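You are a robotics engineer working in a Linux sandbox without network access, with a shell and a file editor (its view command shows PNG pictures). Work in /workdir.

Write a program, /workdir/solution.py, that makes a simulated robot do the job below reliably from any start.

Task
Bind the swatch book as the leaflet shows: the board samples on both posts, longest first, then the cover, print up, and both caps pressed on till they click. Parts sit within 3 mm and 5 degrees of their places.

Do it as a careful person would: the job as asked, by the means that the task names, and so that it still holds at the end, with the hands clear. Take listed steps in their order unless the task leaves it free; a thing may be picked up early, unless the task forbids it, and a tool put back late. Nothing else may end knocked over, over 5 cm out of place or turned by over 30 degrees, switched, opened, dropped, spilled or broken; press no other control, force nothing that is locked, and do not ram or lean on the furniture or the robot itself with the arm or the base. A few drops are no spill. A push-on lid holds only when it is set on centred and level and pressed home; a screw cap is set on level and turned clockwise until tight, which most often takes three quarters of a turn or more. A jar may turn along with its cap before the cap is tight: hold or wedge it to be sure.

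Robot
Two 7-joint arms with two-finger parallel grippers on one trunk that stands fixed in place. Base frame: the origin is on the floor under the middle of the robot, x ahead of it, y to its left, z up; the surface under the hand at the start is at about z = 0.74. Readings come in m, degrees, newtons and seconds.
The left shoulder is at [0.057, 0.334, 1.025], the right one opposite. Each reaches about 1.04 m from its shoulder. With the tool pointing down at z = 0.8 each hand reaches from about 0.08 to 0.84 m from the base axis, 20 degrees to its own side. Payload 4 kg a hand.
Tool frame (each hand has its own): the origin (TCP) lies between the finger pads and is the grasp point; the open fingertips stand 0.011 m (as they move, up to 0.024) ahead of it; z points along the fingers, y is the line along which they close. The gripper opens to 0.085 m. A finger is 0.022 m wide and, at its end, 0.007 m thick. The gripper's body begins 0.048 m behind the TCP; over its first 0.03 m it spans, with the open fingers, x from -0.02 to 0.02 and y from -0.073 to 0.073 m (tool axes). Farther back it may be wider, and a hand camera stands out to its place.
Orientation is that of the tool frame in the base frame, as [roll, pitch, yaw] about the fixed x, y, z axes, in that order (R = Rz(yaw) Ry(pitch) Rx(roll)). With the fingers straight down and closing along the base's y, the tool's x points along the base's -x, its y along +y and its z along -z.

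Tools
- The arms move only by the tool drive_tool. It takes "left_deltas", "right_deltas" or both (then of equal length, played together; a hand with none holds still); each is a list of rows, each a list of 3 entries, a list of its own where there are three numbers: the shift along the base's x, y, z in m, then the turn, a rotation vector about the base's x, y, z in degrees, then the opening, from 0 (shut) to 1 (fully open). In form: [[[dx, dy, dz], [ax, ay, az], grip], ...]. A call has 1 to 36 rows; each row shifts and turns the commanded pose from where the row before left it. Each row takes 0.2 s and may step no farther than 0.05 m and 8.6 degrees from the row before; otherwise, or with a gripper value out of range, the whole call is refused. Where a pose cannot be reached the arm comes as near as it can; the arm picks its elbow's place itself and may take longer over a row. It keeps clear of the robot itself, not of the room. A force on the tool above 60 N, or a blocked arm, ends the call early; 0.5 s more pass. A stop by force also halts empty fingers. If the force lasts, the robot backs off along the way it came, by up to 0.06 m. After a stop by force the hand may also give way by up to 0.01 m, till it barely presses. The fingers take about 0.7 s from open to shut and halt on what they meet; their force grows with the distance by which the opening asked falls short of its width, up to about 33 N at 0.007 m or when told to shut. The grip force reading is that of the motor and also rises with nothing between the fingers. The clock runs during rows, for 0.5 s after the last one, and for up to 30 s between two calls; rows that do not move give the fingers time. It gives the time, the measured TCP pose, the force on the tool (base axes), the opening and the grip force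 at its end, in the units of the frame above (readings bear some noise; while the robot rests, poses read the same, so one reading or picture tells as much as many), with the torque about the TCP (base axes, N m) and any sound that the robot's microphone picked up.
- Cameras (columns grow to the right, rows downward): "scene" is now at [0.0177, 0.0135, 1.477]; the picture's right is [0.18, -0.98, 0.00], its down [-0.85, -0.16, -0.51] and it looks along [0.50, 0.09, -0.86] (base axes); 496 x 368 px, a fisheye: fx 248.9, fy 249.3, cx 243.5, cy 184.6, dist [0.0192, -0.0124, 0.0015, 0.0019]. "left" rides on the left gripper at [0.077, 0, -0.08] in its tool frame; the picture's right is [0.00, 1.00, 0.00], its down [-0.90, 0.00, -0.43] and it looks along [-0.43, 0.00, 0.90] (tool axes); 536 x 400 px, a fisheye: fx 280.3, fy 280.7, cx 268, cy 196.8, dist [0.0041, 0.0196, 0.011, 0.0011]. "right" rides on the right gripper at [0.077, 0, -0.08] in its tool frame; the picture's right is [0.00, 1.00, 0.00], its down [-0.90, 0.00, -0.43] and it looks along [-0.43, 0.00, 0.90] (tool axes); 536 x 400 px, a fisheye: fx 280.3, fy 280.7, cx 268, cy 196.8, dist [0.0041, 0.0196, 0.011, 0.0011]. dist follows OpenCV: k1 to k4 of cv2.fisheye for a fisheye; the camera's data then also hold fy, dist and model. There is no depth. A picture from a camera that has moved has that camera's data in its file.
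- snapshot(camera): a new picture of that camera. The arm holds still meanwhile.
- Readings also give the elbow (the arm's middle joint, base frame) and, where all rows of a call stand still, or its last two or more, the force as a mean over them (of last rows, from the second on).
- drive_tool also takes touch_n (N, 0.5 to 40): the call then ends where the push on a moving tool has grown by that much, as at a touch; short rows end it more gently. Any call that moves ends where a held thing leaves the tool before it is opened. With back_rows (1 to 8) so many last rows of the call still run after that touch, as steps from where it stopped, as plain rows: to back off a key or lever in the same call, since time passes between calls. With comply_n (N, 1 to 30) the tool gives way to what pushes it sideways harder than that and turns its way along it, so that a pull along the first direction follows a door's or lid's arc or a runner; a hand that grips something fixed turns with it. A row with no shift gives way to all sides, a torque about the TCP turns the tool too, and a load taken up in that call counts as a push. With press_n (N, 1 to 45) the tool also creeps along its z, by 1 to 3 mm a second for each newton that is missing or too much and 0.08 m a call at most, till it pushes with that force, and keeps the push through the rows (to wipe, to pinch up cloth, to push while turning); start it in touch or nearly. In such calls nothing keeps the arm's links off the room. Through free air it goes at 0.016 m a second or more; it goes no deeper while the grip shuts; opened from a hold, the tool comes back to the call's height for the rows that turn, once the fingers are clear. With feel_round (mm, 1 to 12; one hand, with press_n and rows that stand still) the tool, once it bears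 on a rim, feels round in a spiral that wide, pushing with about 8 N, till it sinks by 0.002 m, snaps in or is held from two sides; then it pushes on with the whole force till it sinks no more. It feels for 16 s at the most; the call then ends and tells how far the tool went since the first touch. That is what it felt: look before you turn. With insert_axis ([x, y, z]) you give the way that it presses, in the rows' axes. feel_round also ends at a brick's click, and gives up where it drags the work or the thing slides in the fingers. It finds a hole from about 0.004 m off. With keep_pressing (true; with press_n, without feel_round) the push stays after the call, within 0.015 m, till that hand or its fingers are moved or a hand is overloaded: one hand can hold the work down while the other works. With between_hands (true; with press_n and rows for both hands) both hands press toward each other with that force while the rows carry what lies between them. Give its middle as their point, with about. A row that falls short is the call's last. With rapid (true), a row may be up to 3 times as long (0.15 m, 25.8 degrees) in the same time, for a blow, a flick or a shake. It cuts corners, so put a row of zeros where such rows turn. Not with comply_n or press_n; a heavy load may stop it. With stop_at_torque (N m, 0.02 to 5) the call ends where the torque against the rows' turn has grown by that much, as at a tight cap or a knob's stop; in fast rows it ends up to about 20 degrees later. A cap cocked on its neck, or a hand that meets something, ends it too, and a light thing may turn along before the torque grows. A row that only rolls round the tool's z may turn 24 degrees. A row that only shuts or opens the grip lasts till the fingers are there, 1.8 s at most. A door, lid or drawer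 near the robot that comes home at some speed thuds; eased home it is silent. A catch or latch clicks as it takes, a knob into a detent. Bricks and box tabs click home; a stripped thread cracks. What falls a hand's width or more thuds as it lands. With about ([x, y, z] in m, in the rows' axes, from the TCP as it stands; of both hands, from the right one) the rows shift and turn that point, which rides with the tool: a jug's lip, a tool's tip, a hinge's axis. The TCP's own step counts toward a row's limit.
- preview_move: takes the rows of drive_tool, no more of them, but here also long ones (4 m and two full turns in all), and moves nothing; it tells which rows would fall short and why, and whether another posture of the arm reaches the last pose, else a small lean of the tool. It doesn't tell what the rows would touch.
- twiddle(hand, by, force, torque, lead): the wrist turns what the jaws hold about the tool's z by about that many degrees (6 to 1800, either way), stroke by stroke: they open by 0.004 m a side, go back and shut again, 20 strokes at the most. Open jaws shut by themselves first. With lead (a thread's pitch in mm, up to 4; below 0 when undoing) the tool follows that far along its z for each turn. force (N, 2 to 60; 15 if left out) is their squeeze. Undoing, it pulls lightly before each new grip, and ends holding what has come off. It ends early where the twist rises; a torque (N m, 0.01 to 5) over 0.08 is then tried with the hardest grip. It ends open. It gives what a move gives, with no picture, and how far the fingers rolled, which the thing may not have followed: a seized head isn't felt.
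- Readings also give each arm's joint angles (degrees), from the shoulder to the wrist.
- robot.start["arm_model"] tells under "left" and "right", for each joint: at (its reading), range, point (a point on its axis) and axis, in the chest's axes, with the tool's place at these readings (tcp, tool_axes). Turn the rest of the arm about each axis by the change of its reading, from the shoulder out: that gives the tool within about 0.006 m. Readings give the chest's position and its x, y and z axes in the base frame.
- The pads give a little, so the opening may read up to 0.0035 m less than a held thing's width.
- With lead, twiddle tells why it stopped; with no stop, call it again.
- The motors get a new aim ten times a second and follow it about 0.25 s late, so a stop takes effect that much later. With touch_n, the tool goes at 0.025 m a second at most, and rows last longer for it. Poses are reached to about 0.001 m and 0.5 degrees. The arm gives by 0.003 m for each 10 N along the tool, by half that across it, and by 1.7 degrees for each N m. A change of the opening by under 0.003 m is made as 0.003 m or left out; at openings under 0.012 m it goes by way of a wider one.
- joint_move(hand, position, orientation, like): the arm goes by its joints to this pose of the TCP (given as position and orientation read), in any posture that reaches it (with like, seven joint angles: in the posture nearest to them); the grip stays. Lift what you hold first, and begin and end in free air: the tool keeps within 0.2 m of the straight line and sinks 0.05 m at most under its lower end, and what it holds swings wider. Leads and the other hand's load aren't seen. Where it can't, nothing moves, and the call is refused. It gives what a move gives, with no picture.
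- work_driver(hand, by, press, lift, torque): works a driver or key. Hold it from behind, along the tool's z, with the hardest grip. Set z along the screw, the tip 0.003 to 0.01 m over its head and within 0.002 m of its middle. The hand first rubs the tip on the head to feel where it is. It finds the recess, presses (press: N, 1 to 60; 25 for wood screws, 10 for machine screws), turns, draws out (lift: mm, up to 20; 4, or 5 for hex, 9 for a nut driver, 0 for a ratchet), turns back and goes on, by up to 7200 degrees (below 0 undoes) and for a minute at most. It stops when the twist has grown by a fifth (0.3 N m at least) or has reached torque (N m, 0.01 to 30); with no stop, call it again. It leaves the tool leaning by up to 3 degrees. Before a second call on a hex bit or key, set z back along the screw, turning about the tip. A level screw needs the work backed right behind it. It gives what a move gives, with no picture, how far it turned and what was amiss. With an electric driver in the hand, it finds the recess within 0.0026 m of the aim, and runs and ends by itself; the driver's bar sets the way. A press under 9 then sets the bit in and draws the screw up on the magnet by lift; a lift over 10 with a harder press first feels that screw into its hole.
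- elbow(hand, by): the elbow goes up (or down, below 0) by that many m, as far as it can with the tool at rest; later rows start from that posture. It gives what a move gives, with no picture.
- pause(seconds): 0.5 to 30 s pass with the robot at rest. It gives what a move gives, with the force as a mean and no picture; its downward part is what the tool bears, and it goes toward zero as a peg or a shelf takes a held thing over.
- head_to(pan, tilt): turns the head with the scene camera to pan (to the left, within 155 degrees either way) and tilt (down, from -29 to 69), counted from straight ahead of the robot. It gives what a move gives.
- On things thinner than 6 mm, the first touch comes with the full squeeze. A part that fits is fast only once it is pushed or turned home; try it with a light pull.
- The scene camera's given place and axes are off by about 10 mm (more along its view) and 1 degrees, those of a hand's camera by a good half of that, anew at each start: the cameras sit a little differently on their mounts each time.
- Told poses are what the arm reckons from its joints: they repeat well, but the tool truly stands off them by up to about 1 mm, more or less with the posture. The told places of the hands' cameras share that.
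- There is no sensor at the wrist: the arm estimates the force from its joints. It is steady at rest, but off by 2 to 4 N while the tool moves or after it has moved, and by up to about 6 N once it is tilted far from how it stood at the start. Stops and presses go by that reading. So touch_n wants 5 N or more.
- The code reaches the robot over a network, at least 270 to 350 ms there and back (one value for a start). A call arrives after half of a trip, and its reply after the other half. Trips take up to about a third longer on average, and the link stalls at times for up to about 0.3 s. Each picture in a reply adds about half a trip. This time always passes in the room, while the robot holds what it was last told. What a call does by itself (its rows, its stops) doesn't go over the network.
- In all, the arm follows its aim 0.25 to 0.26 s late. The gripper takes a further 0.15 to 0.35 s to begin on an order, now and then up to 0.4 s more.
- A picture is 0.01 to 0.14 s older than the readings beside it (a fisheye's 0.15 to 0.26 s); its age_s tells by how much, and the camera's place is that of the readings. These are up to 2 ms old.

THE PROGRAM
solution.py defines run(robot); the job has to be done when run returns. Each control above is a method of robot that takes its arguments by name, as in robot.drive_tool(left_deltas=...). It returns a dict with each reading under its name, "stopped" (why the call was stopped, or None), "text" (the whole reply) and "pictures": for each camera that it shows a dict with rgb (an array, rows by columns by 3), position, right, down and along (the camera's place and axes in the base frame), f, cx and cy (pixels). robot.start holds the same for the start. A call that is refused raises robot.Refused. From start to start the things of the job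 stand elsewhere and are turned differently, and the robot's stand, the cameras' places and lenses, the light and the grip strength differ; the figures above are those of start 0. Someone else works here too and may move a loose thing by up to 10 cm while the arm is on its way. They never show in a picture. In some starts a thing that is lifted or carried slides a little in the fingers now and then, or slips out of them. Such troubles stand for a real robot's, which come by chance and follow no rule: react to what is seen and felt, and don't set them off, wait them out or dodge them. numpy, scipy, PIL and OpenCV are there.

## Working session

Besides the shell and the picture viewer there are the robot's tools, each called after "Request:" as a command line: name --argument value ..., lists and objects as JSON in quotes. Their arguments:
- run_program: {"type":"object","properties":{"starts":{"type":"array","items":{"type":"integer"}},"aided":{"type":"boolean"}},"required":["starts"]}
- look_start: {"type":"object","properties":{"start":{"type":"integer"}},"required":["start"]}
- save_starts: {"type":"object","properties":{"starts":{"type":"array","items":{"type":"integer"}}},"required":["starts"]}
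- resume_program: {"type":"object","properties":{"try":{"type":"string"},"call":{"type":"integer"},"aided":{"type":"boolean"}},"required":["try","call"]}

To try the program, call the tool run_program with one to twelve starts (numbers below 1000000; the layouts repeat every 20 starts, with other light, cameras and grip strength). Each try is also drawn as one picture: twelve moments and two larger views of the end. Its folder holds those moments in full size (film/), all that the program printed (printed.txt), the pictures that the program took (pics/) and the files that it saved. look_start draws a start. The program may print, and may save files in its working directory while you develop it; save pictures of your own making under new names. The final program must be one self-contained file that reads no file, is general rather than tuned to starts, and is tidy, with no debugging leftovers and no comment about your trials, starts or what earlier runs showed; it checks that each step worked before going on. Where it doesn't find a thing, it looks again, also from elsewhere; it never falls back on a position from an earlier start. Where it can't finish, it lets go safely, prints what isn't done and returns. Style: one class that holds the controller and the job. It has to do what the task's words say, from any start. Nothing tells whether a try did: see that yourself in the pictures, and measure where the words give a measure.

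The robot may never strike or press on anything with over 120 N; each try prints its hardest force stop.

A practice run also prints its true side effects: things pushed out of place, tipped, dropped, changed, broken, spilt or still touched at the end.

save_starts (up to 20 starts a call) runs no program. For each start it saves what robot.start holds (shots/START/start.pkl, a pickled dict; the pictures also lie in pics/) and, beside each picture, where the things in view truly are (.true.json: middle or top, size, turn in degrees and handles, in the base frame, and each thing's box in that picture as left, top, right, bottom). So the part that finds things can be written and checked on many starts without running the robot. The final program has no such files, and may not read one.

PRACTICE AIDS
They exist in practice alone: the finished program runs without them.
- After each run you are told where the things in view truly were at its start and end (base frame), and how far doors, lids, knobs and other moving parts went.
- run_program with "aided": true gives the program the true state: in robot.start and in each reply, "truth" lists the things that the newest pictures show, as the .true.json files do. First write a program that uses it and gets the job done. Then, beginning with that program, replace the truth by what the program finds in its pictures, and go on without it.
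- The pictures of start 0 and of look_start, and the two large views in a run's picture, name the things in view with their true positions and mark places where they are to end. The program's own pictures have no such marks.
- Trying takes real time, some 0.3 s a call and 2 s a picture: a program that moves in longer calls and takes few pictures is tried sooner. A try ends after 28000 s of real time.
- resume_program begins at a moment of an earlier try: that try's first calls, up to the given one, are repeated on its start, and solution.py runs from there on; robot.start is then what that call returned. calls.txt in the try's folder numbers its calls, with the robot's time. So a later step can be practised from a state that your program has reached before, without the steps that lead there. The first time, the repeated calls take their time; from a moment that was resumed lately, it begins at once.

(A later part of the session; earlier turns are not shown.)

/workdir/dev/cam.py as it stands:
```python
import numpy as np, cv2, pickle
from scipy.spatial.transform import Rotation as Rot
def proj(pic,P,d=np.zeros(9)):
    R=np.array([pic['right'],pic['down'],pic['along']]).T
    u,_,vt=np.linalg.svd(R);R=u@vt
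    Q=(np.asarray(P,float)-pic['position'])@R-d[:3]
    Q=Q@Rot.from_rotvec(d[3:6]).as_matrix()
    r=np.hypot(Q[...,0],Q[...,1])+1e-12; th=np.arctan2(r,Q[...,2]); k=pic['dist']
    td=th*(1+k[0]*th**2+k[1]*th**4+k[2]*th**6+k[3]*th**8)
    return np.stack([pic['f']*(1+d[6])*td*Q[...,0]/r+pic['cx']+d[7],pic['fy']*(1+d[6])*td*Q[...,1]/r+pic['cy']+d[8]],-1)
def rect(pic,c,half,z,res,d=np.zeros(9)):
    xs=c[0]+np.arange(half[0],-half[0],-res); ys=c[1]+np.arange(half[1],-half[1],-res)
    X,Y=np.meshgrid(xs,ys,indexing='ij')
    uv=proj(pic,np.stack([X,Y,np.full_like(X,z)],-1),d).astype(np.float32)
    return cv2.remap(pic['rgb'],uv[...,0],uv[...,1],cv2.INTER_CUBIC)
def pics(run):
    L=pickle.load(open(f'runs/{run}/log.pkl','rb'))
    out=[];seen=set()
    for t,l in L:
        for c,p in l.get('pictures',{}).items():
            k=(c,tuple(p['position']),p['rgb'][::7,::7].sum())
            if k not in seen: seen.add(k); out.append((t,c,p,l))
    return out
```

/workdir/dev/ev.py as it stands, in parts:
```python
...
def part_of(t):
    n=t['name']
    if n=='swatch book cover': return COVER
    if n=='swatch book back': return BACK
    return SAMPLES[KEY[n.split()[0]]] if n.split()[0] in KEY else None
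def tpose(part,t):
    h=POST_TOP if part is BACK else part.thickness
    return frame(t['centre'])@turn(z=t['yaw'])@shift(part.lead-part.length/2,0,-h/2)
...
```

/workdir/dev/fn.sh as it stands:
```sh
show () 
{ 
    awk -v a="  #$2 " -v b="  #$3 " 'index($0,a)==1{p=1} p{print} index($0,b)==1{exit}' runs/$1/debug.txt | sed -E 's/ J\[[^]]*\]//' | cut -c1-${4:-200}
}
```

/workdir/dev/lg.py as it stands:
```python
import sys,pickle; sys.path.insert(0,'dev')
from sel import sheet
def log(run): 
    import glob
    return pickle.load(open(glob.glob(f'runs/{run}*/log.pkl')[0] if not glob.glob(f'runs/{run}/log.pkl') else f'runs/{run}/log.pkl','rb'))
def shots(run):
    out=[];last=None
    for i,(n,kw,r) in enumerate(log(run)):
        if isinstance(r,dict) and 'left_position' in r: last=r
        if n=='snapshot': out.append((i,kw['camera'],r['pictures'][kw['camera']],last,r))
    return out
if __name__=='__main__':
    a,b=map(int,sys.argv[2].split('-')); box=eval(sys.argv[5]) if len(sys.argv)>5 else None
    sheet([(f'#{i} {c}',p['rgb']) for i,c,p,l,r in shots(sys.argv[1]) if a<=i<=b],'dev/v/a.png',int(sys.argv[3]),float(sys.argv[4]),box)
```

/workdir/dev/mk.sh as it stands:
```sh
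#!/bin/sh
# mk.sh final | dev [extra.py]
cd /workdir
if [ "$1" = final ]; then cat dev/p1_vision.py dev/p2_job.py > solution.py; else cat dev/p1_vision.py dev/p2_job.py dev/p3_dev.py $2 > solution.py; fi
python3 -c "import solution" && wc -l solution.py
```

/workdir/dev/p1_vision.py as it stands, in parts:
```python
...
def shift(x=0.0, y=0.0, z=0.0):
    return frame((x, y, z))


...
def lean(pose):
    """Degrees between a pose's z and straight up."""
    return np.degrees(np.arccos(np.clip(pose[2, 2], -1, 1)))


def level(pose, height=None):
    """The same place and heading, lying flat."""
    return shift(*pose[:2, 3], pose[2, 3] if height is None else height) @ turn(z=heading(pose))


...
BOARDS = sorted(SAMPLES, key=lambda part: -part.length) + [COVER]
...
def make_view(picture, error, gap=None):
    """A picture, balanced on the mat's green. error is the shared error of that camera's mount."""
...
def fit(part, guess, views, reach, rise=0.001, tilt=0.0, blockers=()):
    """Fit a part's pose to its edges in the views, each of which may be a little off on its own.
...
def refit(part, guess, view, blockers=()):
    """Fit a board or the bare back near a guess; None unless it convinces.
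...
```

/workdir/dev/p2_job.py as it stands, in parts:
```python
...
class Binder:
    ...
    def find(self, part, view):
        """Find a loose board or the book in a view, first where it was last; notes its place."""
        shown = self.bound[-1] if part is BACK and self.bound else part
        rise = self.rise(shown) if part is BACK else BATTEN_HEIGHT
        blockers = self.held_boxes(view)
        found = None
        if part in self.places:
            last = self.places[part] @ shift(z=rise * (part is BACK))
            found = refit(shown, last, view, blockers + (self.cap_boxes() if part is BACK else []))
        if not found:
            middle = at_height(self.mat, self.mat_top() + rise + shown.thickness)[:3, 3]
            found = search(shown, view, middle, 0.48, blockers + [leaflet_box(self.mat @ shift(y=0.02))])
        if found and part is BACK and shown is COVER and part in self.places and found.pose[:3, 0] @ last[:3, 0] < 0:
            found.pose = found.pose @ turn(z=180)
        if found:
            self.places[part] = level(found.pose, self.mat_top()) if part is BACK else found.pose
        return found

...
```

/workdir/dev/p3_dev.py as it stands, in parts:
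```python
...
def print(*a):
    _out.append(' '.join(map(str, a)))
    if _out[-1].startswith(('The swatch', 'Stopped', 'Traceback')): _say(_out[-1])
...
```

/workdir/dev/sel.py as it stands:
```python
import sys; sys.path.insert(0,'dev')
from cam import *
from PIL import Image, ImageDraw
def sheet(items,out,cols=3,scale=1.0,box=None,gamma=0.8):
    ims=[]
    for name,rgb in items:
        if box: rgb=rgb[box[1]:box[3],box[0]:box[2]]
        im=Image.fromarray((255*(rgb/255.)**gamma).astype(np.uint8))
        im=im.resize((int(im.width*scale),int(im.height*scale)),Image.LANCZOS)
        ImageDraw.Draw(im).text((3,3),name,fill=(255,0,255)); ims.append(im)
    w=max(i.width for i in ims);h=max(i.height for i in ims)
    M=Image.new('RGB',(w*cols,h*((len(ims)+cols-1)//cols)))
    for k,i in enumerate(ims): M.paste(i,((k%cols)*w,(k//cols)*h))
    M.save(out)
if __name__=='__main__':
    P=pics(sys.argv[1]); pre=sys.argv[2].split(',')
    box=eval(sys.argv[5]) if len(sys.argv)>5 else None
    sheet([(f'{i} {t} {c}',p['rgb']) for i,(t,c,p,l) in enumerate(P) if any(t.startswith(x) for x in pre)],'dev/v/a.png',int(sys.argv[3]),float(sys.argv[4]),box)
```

```bash
cd /workdir; cat > dev/ev2.py <<'E'
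from ev import *
A={};Hh={}
for run in sys.argv[1:]:
    err,mat=pickle.load(open(f'runs/{run}/cal.pkl','rb'))
    for i,cam,p,last,r in lg.shots(run):
        if cam=='scene' or i<35: continue
        v=make_view(p,err[cam],last[cam+'_finger_gap'])
        for t in r['truth']:
            q=part_of(t)
            if q in BOARDS:
                T=tpose(q,t); d=(inv(v.tool)@T)[:3,3]
                if norm(d[:2])<0.012:
                    kind='held' if last[cam+'_finger_gap']<0.055 else 'grasp' if d[2]<0.03 else 'loose' if abs(T[2,3]-0.756)<0.002 else 'stack'
                    if kind=='stack' and q is not max([part_of(u) for u in r['truth'] if part_of(u) in BOARDS and norm((tpose(part_of(u),u)-T)[:2,3])<0.01],key=BOARDS.index): continue
                    f=fit(q,T@shift(0.001,0.001,0.001),[v],0.005,rise=0.005,tilt=8 if kind=='held' else 2)
                    A.setdefault((kind,q.name[:6]),[]).append([*((inv(T)@f.pose)[:3,3]*1e3),*Rotation.from_matrix((inv(T)@f.pose)[:3,:3]).as_rotvec(degrees=True),f.edges*10,f.rims*10])
for k in sorted(A): a=np.array(A[k]); print(k,len(a),np.median(a,0),'sd',a.std(0)[:6],'min',a.min(0)[6:])
E
python3 dev/ev2.py 009_start22 009_start23 009_start24 009_start27 009_start28 009_start30
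```

```text
('grasp', 'cover') 8 [ 0.5  0.7  0.4 -0.1  0.4 -0.1  9.5  7.6] sd [0.6 0.5 0.2 0.3 0.1 0.1] min [9.2 7. ]
('grasp', 'double') 6 [-0.5  0.7  1.  -0.  -0.1 -0.1 10.   9.6] sd [0.4 0.8 0.1 0.2 0.1 0.2] min [10.   9.5]
('grasp', 'foam s') 7 [-0.3  1.   0.4 -0.5  0.  -0.1 10.   9.2] sd [0.5 0.6 0.2 0.3 0.1 0.1] min [10.  8.]
('grasp', 'gold f') 6 [ 0.1  0.9 -0.1 -0.2  0.1 -0.1  9.7  8.1] sd [0.4 0.6 0.4 0.2 0.1 0.1] min [9.4 7.8]
('grasp', 'grey c') 6 [-0.2  0.8  0.4  0.1  0.  -0.1  9.9  8.4] sd [0.4 0.7 0.2 0.1 0.1 0.2] min [9.7 8.2]
('grasp', 'honeyc') 6 [-0.5  0.7  0.3 -0.1 -0.1 -0.1 10.   9.5] sd [0.3 0.8 0.2 0.1 0.1 0.2] min [9.9 9.2]
('grasp', 'red fl') 6 [-0.1  0.9 -0.  -0.3  0.  -0.2 10.   8.4] sd [0.5 0.7 0.2 0.2 0.1 0.1] min [10.   8.2]
('held', 'cover') 18 [ 0.   0.7 -0.1 -0.2  0.2 -0.3  9.6  7.4] sd [0.6 0.6 0.5 0.4 0.3 0.3] min [9.3 6. ]
('held', 'double') 81 [ 0.1  0.8  1.1 -0.  -0.1 -0.1  2.6  1.8] sd [1.6 1.5 2.5 2.5 3.1 1.4] min [0.1 0. ]
('held', 'foam s') 66 [-0.3  0.9  0.6 -0.   0.  -0.2  2.6  1.5] sd [1.3 0.9 3.7 1.8 2.6 0.6] min [0. 0.]
('held', 'gold f') 30 [-0.1  0.7 -0.  -0.1  0.1 -0.1  9.8  7.4] sd [0.7 0.7 0.8 0.5 1.  0.5] min [1.8 0. ]
('held', 'grey c') 42 [-0.6  0.6  0.2 -0.  -0.7  0.2  4.3  1.8] sd [1.6 1.1 1.5 0.9 1.8 0.9] min [1.6 0. ]
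('held', 'honeyc') 92 [ 1.   1.   1.1 -0.   0.2 -0.   1.9  1.2] sd [1.5 1.  3.2 1.  1.9 0.8] min [0. 0.]
('held', 'red fl') 54 [ 0.3  1.   0.8 -0.1  0.2  0.   2.1  0. ] sd [0.8 0.6 1.  0.7 1.3 0.4] min [0. 0.]
('loose', 'cover') 11 [ 0.2  0.   0.3 -0.1  0.5 -0.2  9.8  9.2] sd [0.6 0.6 0.4 0.3 0.6 0.1] min [9.6 8. ]
('loose', 'double') 6 [-0.   0.7  1.1 -0.1  0.  -0.1 10.   9.9] sd [0.4 0.8 0.1 0.1 0.  0.2] min [10.  9.]
('loose', 'foam s') 7 [-0.2  0.9  0.5  0.1  0.1 -0.1 10.  10. ] sd [0.5 0.7 0.3 0.2 0.1 0.1] min [10. 10.]
('loose', 'gold f') 6 [ 0.   0.8 -0.1 -0.2  0.1 -0.1 10.  10. ] sd [0.5 0.8 0.2 0.4 0.1 0.1] min [10.   9.8]
('loose', 'grey c') 6 [-0.3  0.8  0.6 -0.1  0.1 -0.1 10.  10. ] sd [0.5 0.8 0.2 0.1 0.1 0.2] min [10.   9.8]
('loose', 'honeyc') 51 [0.6 0.9 1.5 0.1 0.  0.  2.2 1. ] sd [1.7 1.5 2.6 0.4 0.9 0.9] min [0. 0.]
('loose', 'red fl') 6 [ 0.1  0.8 -0.2 -0.1  0.  -0.1 10.  10. ] sd [0.5 0.7 0.2 0.2 0.1 0.1] min [10.   9.8]
('stack', 'cover') 9 [-0.5  0.3 -0.2  0.3 -0.3  0.   9.9  7.5] sd [0.8 0.5 0.4 0.3 0.4 0.2] min [9.6 6. ]
('stack', 'double') 6 [-0.3  0.6  1.  -0.  -0.  -0.2 10.   9.4] sd [0.7 0.9 0.2 0.3 0.1 0.3] min [10.   8.8]
('stack', 'foam s') 6 [-0.3  0.9  0.7 -0.2 -0.1 -0.2 10.   9.6] sd [0.8 0.6 0.3 0.2 0.1 0.3] min [10.   8.8]
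('stack', 'gold f') 6 [-0.1  0.9 -0.4 -0.1  0.1 -0.3  9.8  8.2] sd [0.6 0.9 0.2 0.2 0.1 0.3] min [9.7 7.5]
('stack', 'grey c') 6 [ 0.   0.6  0.5 -0.2  0.   0.  10.   9.1] sd [0.5 0.7 0.1 0.2 0.2 0.3] min [9.8 7.5]
('stack', 'red fl') 6 [ 0.1  0.8 -0.  -0.4  0.  -0.3  9.9  7.2] sd [0.6 0.6 0.3 0.2 0.1 0.3] min [9.6 5. ]
```

```bash
cd /workdir; python3 - <<'E'
s=open('dev/p2_job.py').read()
a="            found = refit(shown, last, view, blockers"
assert a in s
s=s.replace(a,"            found = refit(shown, level(last) if lean(last) < 4 else last, view, blockers")
open('dev/p2_job.py','w').write(s)
E
dev/mk.sh dev; rm -rf runs/00[2-7]*/pics runs/00[2-9]*/film
```

```text
1372 solution.py
```

Request:
run_program --starts '[32,33,34,35,36,37,38,39,40,25,29,46]' --aided true

```text
start 32: the program ran to its end; ended at 486 s after 266 calls; force stops 0; side effects: none; picture: runs/010_start32/film.png
truly, at the start (base frame, m): honeycomb board sample middle [0.347, 0.35, 0.761], turned -88.0 degrees; double wall board sample middle [0.547, 0.35, 0.759], turned -92.0 degrees; foam board sample middle [0.347, -0.15, 0.758], turned -89.0 degrees; red flute board sample middle [0.547, -0.15, 0.758], turned -91.0 degrees; grey chip board sample middle [0.447, 0.35, 0.758], turned -87.0 degrees; gold foil board sample middle [0.447, -0.15, 0.758], turned -93.0 degrees; swatch book cover middle [0.337, 0.13, 0.758], turned -90.0 degrees; post cap middle [0.415, 0.153, 0.755], turned -86.0 degrees; post cap middle [0.278, -0.075, 0.747], turned 40.0 degrees; swatch work board middle [0.447, 0.1, 0.748], turned -90.0 degrees; swatch book back middle [0.497, 0.1, 0.777], turned -90.0 degrees
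truly, at the end (base frame, m): honeycomb board sample middle [0.499, 0.095, 0.761], turned -90.0 degrees; double wall board sample middle [0.499, 0.107, 0.769], turned -90.0 degrees; foam board sample middle [0.498, 0.119, 0.775], turned -90.0 degrees; red flute board sample middle [0.498, 0.131, 0.78], turned -91.0 degrees; grey chip board sample middle [0.499, 0.144, 0.783], turned -91.0 degrees; gold foil board sample middle [0.497, 0.156, 0.787], turned -91.0 degrees; swatch book cover middle [0.499, 0.169, 0.792], turned -91.0 degrees; swatch work board middle [0.447, 0.1, 0.748], turned -90.0 degrees; swatch book back middle [0.498, 0.095, 0.777], turned -91.0 degrees
The swatch book is bound.

start 33: the program ran to its end; ended at 501 s after 265 calls; force stops 0; side effects: none; picture: runs/010_start33/film.png
truly, at the start (base frame, m): honeycomb board sample middle [0.347, 0.2, 0.761], turned -88.0 degrees; double wall board sample middle [0.547, 0.2, 0.759], turned -92.0 degrees; foam board sample middle [0.347, -0.3, 0.758], turned -89.0 degrees; red flute board sample middle [0.547, -0.3, 0.758], turned -91.0 degrees; grey chip board sample middle [0.447, 0.2, 0.758], turned -87.0 degrees; gold foil board sample middle [0.447, -0.3, 0.758], turned -93.0 degrees; swatch book cover middle [0.337, -0.02, 0.758], turned -90.0 degrees; post cap middle [0.446, 0.01, 0.755], turned -175.0 degrees; post cap middle [0.444, -0.147, 0.755], turned 105.0 degrees; swatch book back middle [0.497, -0.05, 0.777], turned -90.0 degrees; swatch work board middle [0.447, -0.05, 0.748], turned -90.0 degrees; swatch book leaflet middle [0.765, -0.169, 0.873], turned -85.0 degrees
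truly, at the end (base frame, m): honeycomb board sample middle [0.5, -0.054, 0.761], turned -90.0 degrees; double wall board sample middle [0.5, -0.042, 0.769], turned -91.0 degrees; foam board sample middle [0.499, -0.029, 0.775], turned -91.0 degrees; red flute board sample middle [0.5, -0.017, 0.78], turned -90.0 degrees; grey chip board sample middle [0.5, -0.006, 0.783], turned -91.0 degrees; gold foil board sample middle [0.5, 0.007, 0.787], turned -91.0 degrees; swatch book cover middle [0.5, 0.021, 0.792], turned -91.0 degrees; post cap middle [0.5, 0.048, 0.804], turned -85.0 degrees; post cap middle [0.5, -0.008, 0.804], turned 179.0 degrees; yellow t-shirt middle [0.501, 0.659, 0.77], its own corners (two of the hem, then the upper outer ends) [[0.471, 0.647, 0.751], [0.496, 0.642, 0.741], [0.561, 0.574, 0.741], [0.477, 0.76, 0.742]], the middle of its top edge [0.547, 0.677, 0.742], 22% lying open
The swatch book is bound.

start 34: the program ran to its end; ended at 413 s after 233 calls; force stops 0; side effects: none; picture: runs/010_start34/film.png
truly, at the start (base frame, m): honeycomb board sample middle [0.297, 0.15, 0.761], turned -88.0 degrees; double wall board sample middle [0.497, 0.15, 0.759], turned -92.0 degrees; foam board sample middle [0.297, -0.35, 0.758], turned -89.0 degrees; red flute board sample middle [0.497, -0.35, 0.758], turned -91.0 degrees; grey chip board sample middle [0.397, 0.15, 0.758], turned -87.0 degrees; gold foil board sample middle [0.397, -0.35, 0.758], turned -93.0 degrees; swatch book cover middle [0.287, -0.07, 0.758], turned -90.0 degrees; post cap middle [0.344, -0.08, 0.755], turned 17.0 degrees; post cap middle [0.4, -0.269, 0.755], turned -97.0 degrees; swatch book leaflet middle [0.694, 0.01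, 0.873], turned -88.0 degrees; swatch book back middle [0.447, -0.1, 0.777], turned -90.0 degrees; swatch work board middle [0.397, -0.1, 0.748], turned -90.0 degrees
truly, at the end (base frame, m): honeycomb board sample middle [0.446, -0.101, 0.761], turned -90.0 degrees; double wall board sample middle [0.448, -0.089, 0.769], turned -90.0 degrees; foam board sample middle [0.446, -0.076, 0.775], turned -90.0 degrees; red flute board sample middle [0.447, -0.065, 0.78], turned -90.0 degrees; grey chip board sample middle [0.448, -0.053, 0.783], turned -90.0 degrees; gold foil board sample middle [0.447, -0.04, 0.787], turned -90.0 degrees; swatch book cover middle [0.447, -0.026, 0.792], turned -90.0 degrees; post cap middle [0.447, -0.054, 0.804], turned 17.0 degrees; post cap middle [0.447, 0.002, 0.804], turned -97.0 degrees; yellow t-shirt middle [0.452, 0.609, 0.77], its own corners (two of the hem, then the upper outer ends) [[0.421, 0.596, 0.751], [0.446, 0.592, 0.741], [0.511, 0.524, 0.741], [0.428, 0.709, 0.742]], the middle of its top edge [0.497, 0.626, 0.742], 22% lying open; swatch book back middle [0.447, -0.1, 0.777], turned -90.0 degrees; swatch work board middle [0.397, -0.1, 0.748], turned -90.0 degrees
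The swatch book is bound.

start 35: the program ran to its end; ended at 442 s after 245 calls; force stops 0; side effects: none; picture: runs/010_start35/film.png
truly, at the start (base frame, m): honeycomb board sample middle [0.397, 0.25, 0.761], turned -88.0 degrees; double wall board sample middle [0.597, 0.25, 0.759], turned -92.0 degrees; foam board sample middle [0.397, -0.25, 0.758], turned -89.0 degrees; red flute board sample middle [0.597, -0.25, 0.758], turned -91.0 degrees; grey chip board sample middle [0.497, 0.25, 0.758], turned -87.0 degrees; gold foil board sample middle [0.497, -0.25, 0.758], turned -93.0 degrees; swatch book cover middle [0.387, 0.03, 0.758], turned -90.0 degrees; post cap middle [0.469, -0.015, 0.755], turned 70.0 degrees; post cap middle [0.391, -0.129, 0.755], turned -146.0 degrees; swatch book back middle [0.547, 0.0, 0.777], turned -90.0 degrees; swatch work board middle [0.497, 0.0, 0.748], turned -90.0 degrees; swatch book leaflet middle [0.823, -0.086, 0.873], turned -100.0 degrees
truly, at the end (base frame, m): honeycomb board sample middle [0.546, -0.001, 0.761], turned -90.0 degrees; double wall board sample middle [0.547, 0.011, 0.769], turned -89.0 degrees; foam board sample middle [0.547, 0.024, 0.775], turned -90.0 degrees; red flute board sample middle [0.547, 0.035, 0.78], turned -90.0 degrees; grey chip board sample middle [0.547, 0.047, 0.783], turned -90.0 degrees; gold foil board sample middle [0.546, 0.06, 0.787], turned -90.0 degrees; swatch book cover middle [0.547, 0.073, 0.792], turned -89.0 degrees; post cap middle [0.547, 0.045, 0.804], turned 100.0 degrees; post cap middle [0.547, 0.101, 0.804], turned -147.0 degrees; yellow t-shirt middle [0.551, 0.709, 0.77], its own corners (two of the hem, then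 the upper outer ends) [[0.521, 0.697, 0.751], [0.546, 0.692, 0.741], [0.611, 0.624, 0.741], [0.527, 0.81, 0.742]], the middle of its top edge [0.597, 0.727, 0.742], 22% lying open
The swatch book is bound.

start 36: the program ran to its end; ended at 445 s after 237 calls; force stops 0; side effects: none; picture: runs/010_start36/film.png
truly, at the start (base frame, m): honeycomb board sample middle [0.297, 0.3, 0.761], turned -88.0 degrees; double wall board sample middle [0.497, 0.3, 0.759], turned -92.0 degrees; foam board sample middle [0.297, -0.2, 0.758], turned -89.0 degrees; red flute board sample middle [0.497, -0.2, 0.758], turned -91.0 degrees; grey chip board sample middle [0.397, 0.3, 0.758], turned -87.0 degrees; gold foil board sample middle [0.397, -0.2, 0.758], turned -93.0 degrees; swatch book cover middle [0.287, 0.08, 0.758], turned -90.0 degrees; post cap middle [0.386, 0.096, 0.755], turned -35.0 degrees; post cap middle [0.228, 0.079, 0.751], turned 179.0 degrees; swatch book back middle [0.447, 0.05, 0.777], turned -90.0 degrees; swatch work board middle [0.397, 0.05, 0.748], turned -90.0 degrees; yellow t-shirt middle [0.451, 0.759, 0.77], its own corners (two of the hem, then the upper outer ends) [[0.421, 0.747, 0.751], [0.446, 0.742, 0.741], [0.511, 0.674, 0.741], [0.427, 0.86, 0.742]], the middle of its top edge [0.497, 0.777, 0.742], 22% lying open; swatch book leaflet middle [0.736, 0.047, 0.873], turned -83.0 degrees
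truly, at the end (base frame, m): honeycomb board sample middle [0.45, 0.048, 0.761], turned -91.0 degrees; double wall board sample middle [0.45, 0.061, 0.769], turned -91.0 degrees; foam board sample middle [0.45, 0.072, 0.775], turned -90.0 degrees; red flute board sample middle [0.45, 0.084, 0.78], turned -90.0 degrees; grey chip board sample middle [0.45, 0.096, 0.783], turned -90.0 degrees; gold foil board sample middle [0.45, 0.109, 0.787], turned -91.0 degrees; swatch book cover middle [0.451, 0.123, 0.792], turned -90.0 degrees; post cap middle [0.45, 0.094, 0.804], turned 39.0 degrees; post cap middle [0.451, 0.15, 0.804], turned -90.0 degrees; yellow t-shirt middle [0.451, 0.759, 0.77], its own corners (two of the hem, then the upper outer ends) [[0.421, 0.747, 0.751], [0.446, 0.742, 0.741], [0.511, 0.674, 0.741], [0.427, 0.86, 0.742]], the middle of its top edge [0.497, 0.777, 0.742], 22% lying open
The swatch book is bound.

start 37: the program ran to its end; ended at 443 s after 245 calls; force stops 0; side effects: none; picture: runs/010_start37/film.png
truly, at the start (base frame, m): honeycomb board sample middle [0.397, 0.25, 0.761], turned -88.0 degrees; double wall board sample middle [0.597, 0.25, 0.759], turned -92.0 degrees; foam board sample middle [0.397, -0.25, 0.758], turned -89.0 degrees; red flute board sample middle [0.597, -0.25, 0.758], turned -91.0 degrees; grey chip board sample middle [0.497, 0.25, 0.758], turned -87.0 degrees; gold foil board sample middle [0.497, -0.25, 0.758], turned -93.0 degrees; swatch book cover middle [0.387, 0.03, 0.758], turned -90.0 degrees; post cap middle [0.444, 0.056, 0.755], turned 6.0 degrees; post cap middle [0.325, -0.293, 0.747], turned 19.0 degrees; swatch book back middle [0.547, 0.0, 0.777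], turned -90.0 degrees; swatch work board middle [0.497, 0.0, 0.748], turned -90.0 degrees; swatch book leaflet middle [0.8, 0.006, 0.873], turned -85.0 degrees
truly, at the end (base frame, m): honeycomb board sample middle [0.546, -0.001, 0.761], turned -89.0 degrees; double wall board sample middle [0.545, 0.011, 0.769], turned -89.0 degrees; foam board sample middle [0.545, 0.025, 0.775], turned -89.0 degrees; red flute board sample middle [0.545, 0.037, 0.78], turned -89.0 degrees; grey chip board sample middle [0.545, 0.047, 0.783], turned -89.0 degrees; gold foil board sample middle [0.545, 0.06, 0.787], turned -89.0 degrees; swatch book cover middle [0.544, 0.074, 0.792], turned -90.0 degrees; post cap middle [0.545, 0.046, 0.804], turned 6.0 degrees; post cap middle [0.545, 0.102, 0.804], turned 110.0 degrees; yellow t-shirt middle [0.552, 0.709, 0.77], its own corners (two of the hem, then the upper outer ends) [[0.521, 0.696, 0.751], [0.546, 0.692, 0.741], [0.611, 0.624, 0.741], [0.528, 0.809, 0.742]], the middle of its top edge [0.597, 0.726, 0.742], 22% lying open
The swatch book is bound.

start 38: the program ran to its end; ended at 372 s after 195 calls; force stops 0; side effects: none; picture: runs/010_start38/film.png
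truly, at the start (base frame, m): honeycomb board sample middle [0.347, 0.25, 0.761], turned -88.0 degrees; double wall board sample middle [0.547, 0.25, 0.759], turned -92.0 degrees; foam board sample middle [0.347, -0.25, 0.758], turned -89.0 degrees; red flute board sample middle [0.547, -0.25, 0.758], turned -91.0 degrees; grey chip board sample middle [0.447, 0.25, 0.758], turned -87.0 degrees; gold foil board sample middle [0.447, -0.25, 0.758], turned -93.0 degrees; swatch book cover middle [0.337, 0.03, 0.758], turned -90.0 degrees; post cap middle [0.39, 0.023, 0.755], turned 135.0 degrees; post cap middle [0.587, -0.091, 0.755], turned -162.0 degrees; swatch book back middle [0.497, 0.0, 0.777], turned -90.0 degrees; swatch work board middle [0.447, 0.0, 0.748], turned -90.0 degrees; swatch book leaflet middle [0.778, -0.074, 0.873], turned -88.0 degrees
truly, at the end (base frame, m): honeycomb board sample middle [0.496, 0.0, 0.761], turned -91.0 degrees; double wall board sample middle [0.497, 0.013, 0.769], turned -90.0 degrees; foam board sample middle [0.498, 0.024, 0.775], turned -89.0 degrees; red flute board sample middle [0.497, 0.037, 0.78], turned -90.0 degrees; grey chip board sample middle [0.498, 0.048, 0.783], turned -90.0 degrees; gold foil board sample middle [0.498, 0.06, 0.787], turned -90.0 degrees; swatch book cover middle [0.493, 0.073, 0.805], turned -91.0 degrees; post cap middle [0.39, 0.023, 0.755], turned 135.0 degrees; post cap middle [0.587, -0.091, 0.755], turned -162.0 degrees; yellow t-shirt middle [0.501, 0.709, 0.77], its own corners (two of the hem, then the upper outer ends) [[0.471, 0.697, 0.751], [0.496, 0.692, 0.741], [0.561, 0.624, 0.741], [0.477, 0.81, 0.742]], the middle of its top edge [0.547, 0.727, 0.742], 22%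 lying open
Stopped: the cover is nowhere to be seen. Not done: the cover on the posts, the first cap pressed home, the second cap pressed home.

start 39: the program ran to its end; ended at 471 s after 256 calls; force stops 0; side effects: none; picture: runs/010_start39/film.png
truly, at the start (base frame, m): honeycomb board sample middle [0.297, 0.15, 0.761], turned -88.0 degrees; double wall board sample middle [0.497, 0.15, 0.759], turned -92.0 degrees; foam board sample middle [0.297, -0.35, 0.758], turned -89.0 degrees; red flute board sample middle [0.497, -0.35, 0.758], turned -91.0 degrees; grey chip board sample middle [0.397, 0.15, 0.758], turned -87.0 degrees; gold foil board sample middle [0.397, -0.35, 0.758], turned -93.0 degrees; swatch book cover middle [0.287, -0.07, 0.758], turned -90.0 degrees; post cap middle [0.31, -0.001, 0.755], turned -14.0 degrees; post cap middle [0.225, -0.173, 0.747], turned 161.0 degrees; swatch book leaflet middle [0.724, 0.002, 0.873], turned -79.0 degrees; swatch book back middle [0.447, -0.1, 0.777], turned -90.0 degrees; swatch work board middle [0.397, -0.1, 0.748], turned -90.0 degrees
truly, at the end (base frame, m): honeycomb board sample middle [0.448, -0.1, 0.761], turned -90.0 degrees; double wall board sample middle [0.447, -0.087, 0.769], turned -90.0 degrees; foam board sample middle [0.447, -0.076, 0.775], turned -90.0 degrees; red flute board sample middle [0.448, -0.064, 0.78], turned -89.0 degrees; grey chip board sample middle [0.447, -0.052, 0.783], turned -90.0 degrees; gold foil board sample middle [0.448, -0.039, 0.787], turned -89.0 degrees; swatch book cover middle [0.447, -0.025, 0.792], turned -90.0 degrees; post cap middle [0.447, -0.054, 0.804], turned -10.0 degrees; post cap middle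 [0.447, 0.002, 0.804], turned -110.0 degrees; yellow t-shirt middle [0.451, 0.609, 0.77], its own corners (two of the hem, then the upper outer ends) [[0.421, 0.597, 0.751], [0.446, 0.592, 0.741], [0.511, 0.524, 0.741], [0.427, 0.71, 0.742]], the middle of its top edge [0.497, 0.627, 0.742], 22% lying open; swatch book back middle [0.447, -0.1, 0.777], turned -90.0 degrees; swatch work board middle [0.397, -0.1, 0.748], turned -90.0 degrees
The swatch book is bound.

start 40: the program ran to its end; ended at 439 s after 244 calls; force stops 0; side effects: none; picture: runs/010_start40/film.png
truly, at the start (base frame, m): honeycomb board sample middle [0.397, 0.25, 0.761], turned -88.0 degrees; double wall board sample middle [0.597, 0.25, 0.759], turned -92.0 degrees; foam board sample middle [0.397, -0.25, 0.758], turned -89.0 degrees; red flute board sample middle [0.597, -0.25, 0.758], turned -91.0 degrees; grey chip board sample middle [0.497, 0.25, 0.758], turned -87.0 degrees; gold foil board sample middle [0.497, -0.25, 0.758], turned -93.0 degrees; swatch book cover middle [0.387, 0.03, 0.758], turned -90.0 degrees; post cap middle [0.484, -0.043, 0.755], turned -152.0 degrees; post cap middle [0.355, -0.103, 0.755], turned -170.0 degrees; swatch work board middle [0.497, 0.0, 0.748], turned -90.0 degrees; swatch book back middle [0.547, 0.0, 0.777], turned -90.0 degrees
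truly, at the end (base frame, m): honeycomb board sample middle [0.549, -0.001, 0.761], turned -91.0 degrees; double wall board sample middle [0.549, 0.012, 0.769], turned -90.0 degrees; foam board sample middle [0.55, 0.024, 0.775], turned -90.0 degrees; red flute board sample middle [0.55, 0.036, 0.78], turned -90.0 degrees; grey chip board sample middle [0.55, 0.048, 0.783], turned -90.0 degrees; gold foil board sample middle [0.549, 0.059, 0.787], turned -91.0 degrees; swatch book cover middle [0.55, 0.073, 0.792], turned -90.0 degrees; post cap middle [0.549, 0.046, 0.804], turned -154.0 degrees; post cap middle [0.55, 0.102, 0.804], turned -170.0 degrees; yellow t-shirt middle [0.551, 0.709, 0.77], its own corners (two of the hem, then the upper outer ends) [[0.521, 0.697, 0.751], [0.546, 0.692, 0.741], [0.611, 0.624, 0.741], [0.527, 0.81, 0.742]], the middle of its top edge [0.597, 0.727, 0.742], 22% lying open
The swatch book is bound.

start 25: the program ran to its end; ended at 548 s after 311 calls; force stops 0; side effects: none; picture: runs/010_start25/film.png
truly, at the start (base frame, m): honeycomb board sample middle [0.397, 0.15, 0.761], turned -88.0 degrees; double wall board sample middle [0.597, 0.15, 0.759], turned -92.0 degrees; foam board sample middle [0.397, -0.35, 0.758], turned -89.0 degrees; red flute board sample middle [0.597, -0.35, 0.758], turned -91.0 degrees; grey chip board sample middle [0.497, 0.15, 0.758], turned -87.0 degrees; gold foil board sample middle [0.497, -0.35, 0.758], turned -93.0 degrees; swatch book cover middle [0.387, -0.07, 0.758], turned -90.0 degrees; post cap middle [0.467, -0.033, 0.755], turned 32.0 degrees; post cap middle [0.324, -0.047, 0.747], turned 164.0 degrees; swatch work board middle [0.497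, -0.1, 0.748], turned -90.0 degrees; swatch book back middle [0.547, -0.1, 0.777], turned -90.0 degrees; swatch book leaflet middle [0.821, -0.122, 0.873], turned -101.0 degrees
truly, at the end (base frame, m): honeycomb board sample middle [0.548, -0.103, 0.761], turned -90.0 degrees; double wall board sample middle [0.548, -0.091, 0.769], turned -90.0 degrees; foam board sample middle [0.548, -0.078, 0.775], turned -91.0 degrees; red flute board sample middle [0.548, -0.066, 0.78], turned -90.0 degrees; grey chip board sample middle [0.549, -0.055, 0.783], turned -90.0 degrees; gold foil board sample middle [0.548, -0.042, 0.787], turned -91.0 degrees; swatch book cover middle [0.548, -0.028, 0.792], turned -91.0 degrees; post cap middle [0.548, -0.057, 0.804], turned 91.0 degrees; post cap middle [0.548, -0.001, 0.804], turned -105.0 degrees; yellow t-shirt middle [0.551, 0.609, 0.77], its own corners (two of the hem, then the upper outer ends) [[0.521, 0.597, 0.751], [0.546, 0.592, 0.741], [0.611, 0.524, 0.741], [0.527, 0.71, 0.742]], the middle of its top edge [0.597, 0.627, 0.742], 22% lying open; swatch work board middle [0.497, -0.1, 0.748], turned -90.0 degrees; swatch book back middle [0.548, -0.103, 0.777], turned -90.0 degrees
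The swatch book is bound.

start 29: the program ran to its end; ended at 443 s after 247 calls; force stops 0; side effects: none; picture: runs/010_start29/film.png
truly, at the start (base frame, m): honeycomb board sample middle [0.397, 0.25, 0.761], turned -88.0 degrees; double wall board sample middle [0.597, 0.25, 0.759], turned -92.0 degrees; foam board sample middle [0.397, -0.25, 0.758], turned -89.0 degrees; red flute board sample middle [0.597, -0.25, 0.758], turned -91.0 degrees; grey chip board sample middle [0.497, 0.25, 0.758], turned -87.0 degrees; gold foil board sample middle [0.497, -0.25, 0.758], turned -93.0 degrees; swatch book cover middle [0.387, 0.03, 0.758], turned -90.0 degrees; post cap middle [0.606, 0.063, 0.755], turned 145.0 degrees; post cap middle [0.634, -0.044, 0.755], turned -132.0 degrees; swatch book back middle [0.547, 0.0, 0.777], turned -90.0 degrees; swatch work board middle [0.497, 0.0, 0.748], turned -90.0 degrees; swatch book leaflet middle [0.817, 0.103, 0.873], turned -94.0 degrees
truly, at the end (base frame, m): honeycomb board sample middle [0.549, 0.0, 0.761], turned -90.0 degrees; double wall board sample middle [0.549, 0.013, 0.769], turned -91.0 degrees; foam board sample middle [0.549, 0.025, 0.775], turned -90.0 degrees; red flute board sample middle [0.55, 0.036, 0.78], turned -89.0 degrees; grey chip board sample middle [0.549, 0.048, 0.783], turned -90.0 degrees; gold foil board sample middle [0.549, 0.061, 0.787], turned -90.0 degrees; swatch book cover middle [0.549, 0.074, 0.792], turned -90.0 degrees; post cap middle [0.549, 0.046, 0.804], turned -126.0 degrees; yellow t-shirt middle [0.552, 0.709, 0.77], its own corners (two of the hem, then the upper outer ends) [[0.521, 0.696, 0.751], [0.546, 0.692, 0.741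], [0.611, 0.624, 0.741], [0.528, 0.809, 0.742]], the middle of its top edge [0.597, 0.726, 0.742], 22% lying open
The swatch book is bound.

start 46: the program ran to its end; ended at 546 s after 332 calls; force stops 0; side effects: none; picture: runs/010_start46/film.png
truly, at the start (base frame, m): honeycomb board sample middle [0.347, 0.35, 0.761], turned -88.0 degrees; double wall board sample middle [0.547, 0.35, 0.759], turned -92.0 degrees; foam board sample middle [0.347, -0.15, 0.758], turned -89.0 degrees; red flute board sample middle [0.547, -0.15, 0.758], turned -91.0 degrees; grey chip board sample middle [0.447, 0.35, 0.758], turned -87.0 degrees; gold foil board sample middle [0.447, -0.15, 0.758], turned -93.0 degrees; swatch book cover middle [0.337, 0.13, 0.758], turned -90.0 degrees; post cap middle [0.409, 0.146, 0.755], turned 8.0 degrees; post cap middle [0.256, 0.201, 0.747], turned -46.0 degrees; swatch work board middle [0.447, 0.1, 0.748], turned -90.0 degrees; swatch book back middle [0.497, 0.1, 0.777], turned -90.0 degrees
truly, at the end (base frame, m): honeycomb board sample middle [0.496, 0.101, 0.761], turned -90.0 degrees; double wall board sample middle [0.496, 0.112, 0.769], turned -89.0 degrees; foam board sample middle [0.496, 0.125, 0.775], turned -89.0 degrees; red flute board sample middle [0.495, 0.137, 0.78], turned -90.0 degrees; grey chip board sample middle [0.495, 0.149, 0.783], turned -90.0 degrees; gold foil board sample middle [0.496, 0.161, 0.787], turned -89.0 degrees; swatch book cover middle [0.495, 0.175, 0.792], turned -89.0 degrees; post cap middle [0.496, 0.146, 0.804], turned 8.0 degrees; post cap middle [0.495, 0.202, 0.804], turned 12.0 degrees; swatch work board middle [0.447, 0.1, 0.748],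 turned -90.0 degrees; swatch book back middle [0.496, 0.1, 0.777], turned -89.0 degrees
The swatch book is bound.
```

```bash
cd /workdir; python3 dev/scan.py $(ls runs | grep ^010) | cut -c1-200; . dev/fn.sh; grep -A45 '^> bind (cover' runs/010_start38/debug.txt | sed -E 's/ J\[[^]]*\]//' | cut -c1-220
```

```text
010_start25 holds x -1.8 3.8 z -20.6 -16.8 lean 2.8 | on_posts F 8 hold F 1 picks F 0 seek 0 tamp 0 putback 0 turn 0 press 2 inspF 0 feel 2
010_start29 holds x -0.8 1.6 z -20.0 -17.7 lean 4.2 | on_posts F 0 hold F 1 picks F 1 seek 0 tamp 0 putback 0 turn 0 press 2 inspF 0 feel 0
     #61 stopped in row 4 (left hand): the held thing left the tool; the commanded pose is now the measured one
     #59-65 double wall board  [0.597 0.25  0.759]->[0.598 0.254 0.759] yaw -92.0
010_start32 holds x -2.8 0.7 z -21.6 -18.3 lean 8.4 | on_posts F 0 hold F 1 picks F 0 seek 0 tamp 0 putback 0 turn 0 press 2 inspF 0 feel 0
     #127 stopped in row 4 (left hand): the held thing left the tool; the commanded pose is now the measured one
     #124-131 grey chip board sa [0.447 0.35  0.758]->[0.444 0.292 0.757] yaw -88.0
     #254-265 honeycomb board sa [0.5   0.099 0.761]->[0.499 0.095 0.761] yaw -90.0
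     #254-265 swatch book back [0.499 0.099 0.777]->[0.498 0.095 0.777] yaw -91.0
010_start33 holds x -2.1 0.6 z -19.5 -16.1 lean 3.1 | on_posts F 0 hold F 1 picks F 1 seek 1 tamp 0 putback 0 turn 0 press 2 inspF 0 feel 0
     #128 stopped in row 4 (left hand): the held thing left the tool; the commanded pose is now the measured one
010_start34 holds x -1.4 1.5 z -19.2 -16.8 lean 2.2 | on_posts F 0 hold F 0 picks F 0 seek 0 tamp 0 putback 0 turn 0 press 2 inspF 0 feel 0
010_start35 holds x -1.3 0.4 z -20.0 -18.0 lean 1.2 | on_posts F 0 hold F 0 picks F 0 seek 0 tamp 0 putback 0 turn 0 press 2 inspF 0 feel 0
010_start36 holds x -1.4 1.4 z -20.1 -18.3 lean 7.6 | on_posts F 0 hold F 0 picks F 0 seek 0 tamp 0 putback 0 turn 0 press 2 inspF 0 feel 0
010_start37 holds x -4.1 1.1 z -19.9 -17.8 lean 1.0 | on_posts F 0 hold F 0 picks F 0 seek 0 tamp 0 putback 0 turn 0 press 2 inspF 0 feel 0
010_start38 holds x -0.6 1.0 z -19.8 -18.1 lean 2.5 | on_posts F 0 hold F 0 picks F 0 seek 1 tamp 0 putback 0 turn 0 press 0 inspF 0 feel 0
     #102 stopped in row 4 (right hand): the held thing left the tool; the commanded pose is now the measured one
     #99-106 red flute board sa [ 0.547 -0.25   0.758]->[ 0.55  -0.198  0.758] yaw -91.0
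     #172 stopped in row 6 (right hand): the held thing left the tool; the commanded pose is now the measured one
010_start39 holds x -2.8 1.0 z -21.2 -17.7 lean 1.4 | on_posts F 0 hold F 1 picks F 1 seek 0 tamp 0 putback 0 turn 0 press 2 inspF 0 feel 0
010_start40 holds x -0.8 2.2 z -21.4 -17.1 lean 2.1 | on_posts F 0 hold F 1 picks F 0 seek 0 tamp 0 putback 0 turn 0 press 2 inspF 0 feel 0
010_start46 holds x -0.5 1.7 z -22.0 -17.6 lean 7.2 | on_posts F 0 hold F 3 picks F 0 seek 0 tamp 0 putback 1 turn 2 press 2 inspF 0 feel 0
     #142 stopped in row 3 (right hand): the held thing left the tool; the commanded pose is now the measured one
     #139-146 gold foil board sa [ 0.447 -0.15   0.758]->[ 0.445 -0.121  0.758] yaw -93.0
> bind (cover)
  #163 t305.8 r [333.   29.4 840.1] [179.7   0.   90.2] F[-0.1  0.7  0.5] gap 62.3  
  #164 snapshot {'camera': 'right'} 
< find (cover, view) = [338.1, 29.4, 755.9] h-90.2 l0.5 e0.98 r0.90 s1.00 m0.21 
< confirm_book (view, [338.1, 29.4, 755.9] h-90.2 l0.5, cover) = False [498.9, 73.4, 748.0] h-90.2 l0.0
< on_posts ([338.1, 29.4, 755.9] h-90.2 l0.5) = False 
  #165 t307.6 r [338.4  30.1 839.7] [-179.8   -0.1   89.7] F[-0.6  0.5 -0.3] gap 62.3  
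  #166 t311.3 r [338.4  28.2 774.1] [-179.2   -0.1   89.6] F[0.4 0.3 1.1] gap 62.3 {'touch_n': 6} 
  #167 snapshot {'camera': 'right'} 
  #168 t313.4 r [338.1  28.6 774.4] [-179.3   -0.2   89.7] F[0.3 0.2 1.3] gap 52.2  
  #169 t315.1 r [338.2  28.5 840. ] [-179.3   -0.2   89.6] F[-0.3  2.2 -0.7] gap 52.2  
< pick_board (cover) = True 
  #170 t316.9 r [433.9  43.8 839.8] [-179.9    0.1   89.7] F[ 0.   0.4 -0.1] gap 52.2  
  #171 snapshot {'camera': 'right'} 
< measure_hold (view) = True [-0.5, 0.7, -18.1] h-0.2 l0.4
< find (back, view) = [500.0, 73.6, 784.9] h-90.6 l0.7 e1.00 r0.88 s0.78 m0.14 
  #172 t319.3 r [500.2  73.4 834.2] [179.9   0.5  89.7] F[ 0.2 -0.3  0.3] gap 45.5  ['stopped in row 6 (right hand): the held thing left the tool; the commanded pose is now the measured one']
  #173 t320.8 r [500.2  73.3 834.1] [179.8   0.4  89.7] F[ 0.1 -0.4  0.5] gap 62.3  
  #174 t322.3 r [500.   73.7 854.3] [179.8   0.4  89.7] F[0.1 0.9 0.4] gap 62.3  
< line_up ([0.0, 0.0, 59.0] h0.0 l0.0) = False [500.0, 73.6, 748.0] h-90.6 l0.0
  #175 t324.4 r [337.5  28.6 839.8] [-179.9    0.1   89.7] F[-0.6  0.9 -1. ] gap 62.3  
  #176 snapshot {'camera': 'right'} 
< find (cover, view) = None 
> seek (cover)
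  #177 t327.8 r [426.4  36.8 981.5] [-179.9   -0.1   90.2] F[-0.3  0.   0.1] gap 62.3  
  #178 snapshot {'camera': 'right'} 
< find (cover, view) = None 
  #179 t332.5 r [ 399.9 -421.2 1020. ] [-179.9    0.1   89.8] F[0.4 1.9 0. ] gap 62.3  
  #180 t334.4 l [425.9 305.3 981.3] [-179.9    0.    90.1] F[-1.1 -1.6 -3.8] gap 61.9  
  #181 snapshot {'camera': 'left'} 
< find (cover, view) = None 
  #182 t337.6 l [ 400.   420.9 1020.4] [-180.     0.1   90.1] F[-1.4 -1.1 -2.5] gap 61.9  
  #183 t339.7 r [ 426.9 -234.4  980.3] [179.8  -0.1  90. ] F[0.9 1.1 0.8] gap 62.3  
  #184 snapshot {'camera': 'right'} 
< find (cover, view) = None 
  #185 t344.7 r [ 471.7  -26.6 1028.6] [-179.8    0.   -30. ] F[-0.6  0.8  1.1] gap 62.3  
  #186 snapshot {'camera': 'right'} 
< find (cover, view) = None 
  #187 t350.2 r [ 400.  -420.7 1021.4] [179.8   0.   90.1] F[0.3 0.6 0.5] gap 62.3  
  #188 t354.5 l [ 472.   244.6 1027.7] [-179.9    0.1  -30.3] F[-1.  -0.9 -0.2] gap 61.9  
  #189 snapshot {'camera': 'left'} 
< find (cover, view) = None 
  #190 t359.9 l [ 400.4  421.1 1019.6] [179.9  -0.2  90.2] F[-0.6 -0.3 -0.5] gap 61.9  
  #191 t364.2 r [ 472.1 -295.2 1029. ] [179.8   0.1 -30.3] F[-0.9  1.1 -0.5] gap 62.3  
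  #192 snapshot {'camera': 'right'} 
< find (cover, view) = None 
```

```bash
cd /workdir; python3 - <<'E'
import sys; sys.path.insert(0,'dev')
import lg
from sel import sheet
L=lg.log('010_start38')
print([t for t in L[178][2]['truth'] if 'cover' in t['name']])
sheet([(str(i),L[i][2]['pictures'][L[i][1]['camera']]['rgb']) for i in (176,178,186)],'dev/v/a.png',3,1.0)
for r in ('010_start32','010_start29'):
    L=lg.log(r); i=max(k for k,x in enumerate(L) if x[0]=='snapshot'); print(r,[(t['centre'],t['tilt']) for t in L[i][2]['truth'] if 'cap' in t['name']])
    print([k for k,x in enumerate(L) if isinstance(x[2],dict) and 'snap' in x[2].get('text','').replace('snapshot','')])
E
grep -E '^(> bind|< on_posts|< line_up|< measure_hold|> put|> tamp|< set_cap|< confirm)' runs/010_start25/debug.txt | sed -n '14,60p' | cut -c1-140; grep 'calibrate n' runs/010_start25/debug.txt
```

```text
[{'name': 'swatch book cover', 'centre': [0.493, 0.073, 0.805], 'size': [0.084, 0.052, 0.005], 'yaw': -91.0, 'tilt': 31, 'foot_top_z': [0.789, 0.821]}]
010_start32 [([0.498, 0.141, 0.804], 0), ([0.499, 0.197, 0.804], 0)]
[221, 259]
010_start29 [([0.549, 0.046, 0.804], 0), ([0.549, 0.102, 0.804], 0)]
[207, 241]
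< measure_hold (view) = True [-0.3, 0.2, -18.9] h-0.2 l0.9
< measure_hold (view) = True [-0.4, 0.3, -18.9] h-0.2 l0.3
< confirm_book (view) = True [547.7, -27.4, 747.8] h-90.0 l0.0
< line_up ([0.0, 0.0, 59.0] h0.0 l0.0) = True [547.7, -27.4, 747.8] h-90.0 l0.0
< measure_hold (view) = True [-0.7, 0.2, -18.7] h-0.2 l0.7
< on_posts ([547.2, -27.4, 769.3] h-89.9 l0.3) = True 
< confirm_book (view, [546.9, -28.6, 766.8] h-89.9 l0.5, double wall sample) = True [547.1, -28.0, 747.8] h-90.1 l0.0
> bind (foam sample)
< confirm_book (view, [395.6, -299.1, 756.4] h-89.3 l0.3, foam sample) = False [547.1, -28.0, 747.8] h-90.1 l0.0
< on_posts ([395.6, -299.1, 756.4] h-89.3 l0.3) = False 
< measure_hold (view) = True [3.8, 0.6, -17.4] h0.6 l0.2
< measure_hold (view) = True [3.8, 0.6, -17.3] h0.6 l0.3
< confirm_book (view) = True [547.1, -27.0, 747.8] h-89.9 l0.0
< line_up ([0.0, 0.0, 59.0] h0.0 l0.0) = True [547.1, -27.0, 747.8] h-89.9 l0.0
< measure_hold (view) = True [3.7, 0.6, -17.3] h0.6 l0.2
< on_posts ([547.3, -27.2, 806.4] h-90.2 l0.1) = False 
< measure_hold (view) = True [3.8, 0.6, -17.4] h0.6 l0.2
< measure_hold (view) = True [3.7, 0.6, -17.3] h0.6 l0.2
< confirm_book (view) = True [547.6, -26.8, 747.8] h-89.8 l0.0
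< line_up ([0.0, 0.0, 59.0] h0.0 l0.0) = True [547.6, -26.8, 747.8] h-89.8 l0.0
< measure_hold (view) = True [3.7, 0.6, -17.3] h0.5 l0.1
< on_posts ([547.9, -26.3, 806.6] h-89.8 l0.0) = False 
< measure_hold (view) = True [3.7, 0.6, -17.3] h0.5 l0.1
< measure_hold (view) = True [3.7, 0.6, -17.4] h0.5 l0.1
< confirm_book (view) = True [547.2, -26.8, 747.8] h-90.2 l0.0
< line_up ([1.5, 0.0, 59.0] h0.0 l0.0) = True [547.2, -26.8, 747.8] h-90.2 l0.0
< measure_hold (view) = True [3.6, 0.6, -17.3] h0.5 l0.1
< on_posts ([547.4, -27.9, 777.2] h-90.3 l0.0) = True 
< confirm_book (view, [547.3, -25.2, 773.1] h-90.6 l0.2, foam sample) = True [547.3, -26.3, 747.8] h-90.2 l0.0
> bind (red flute sample)
< confirm_book (view, [597.9, -312.0, 756.4] h-91.1 l0.1, red flute sample) = False [547.3, -26.3, 747.8] h-90.2 l0.0
< on_posts ([597.9, -312.0, 756.4] h-91.1 l0.1) = False 
< measure_hold (view) = True [2.8, 0.6, -17.5] h0.3 l0.5
< measure_hold (view) = True [2.9, 0.6, -17.5] h0.4 l0.2
< confirm_book (view) = True [547.1, -26.5, 747.8] h-90.1 l0.0
< line_up ([0.0, 0.0, 59.0] h0.0 l0.0) = True [547.1, -26.5, 747.8] h-90.1 l0.0
< measure_hold (view) = True [2.8, 0.6, -17.6] h0.3 l0.7
< on_posts ([547.5, -26.6, 806.4] h-90.0 l0.6) = False 
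< measure_hold (view) = True [2.7, 0.7, -17.6] h0.3 l0.2
< measure_hold (view) = True [2.9, 0.7, -17.6] h0.3 l0.2
< confirm_book (view) = True [548.2, -26.3, 747.8] h-90.2 l0.0
< line_up ([0.0, 0.0, 59.0] h0.0 l0.0) = True [548.2, -26.3, 747.8] h-90.2 l0.0
< measure_hold (view) = True [2.9, 0.7, -17.6] h0.3 l0.9
< on_posts ([548.9, -25.7, 806.4] h-90.0 l1.1) = False 
< measure_hold (view) = True [2.7, 0.7, -17.6] h0.3 l0.2
< measure_hold (view) = True [2.9, 0.6, -17.6] h0.3 l0.3
< confirm_book (view) = True [547.9, -26.1, 747.8] h-90.1 l0.0
< calibrate n18 t[-0.2 10.1  7.7] r[0.51, -0.44, -0.03] ok0.984
< calibrate n17 t[ 3.4 -1.9 -5.9] r[-0.22, -0.06, -0.06] ok0.989
```

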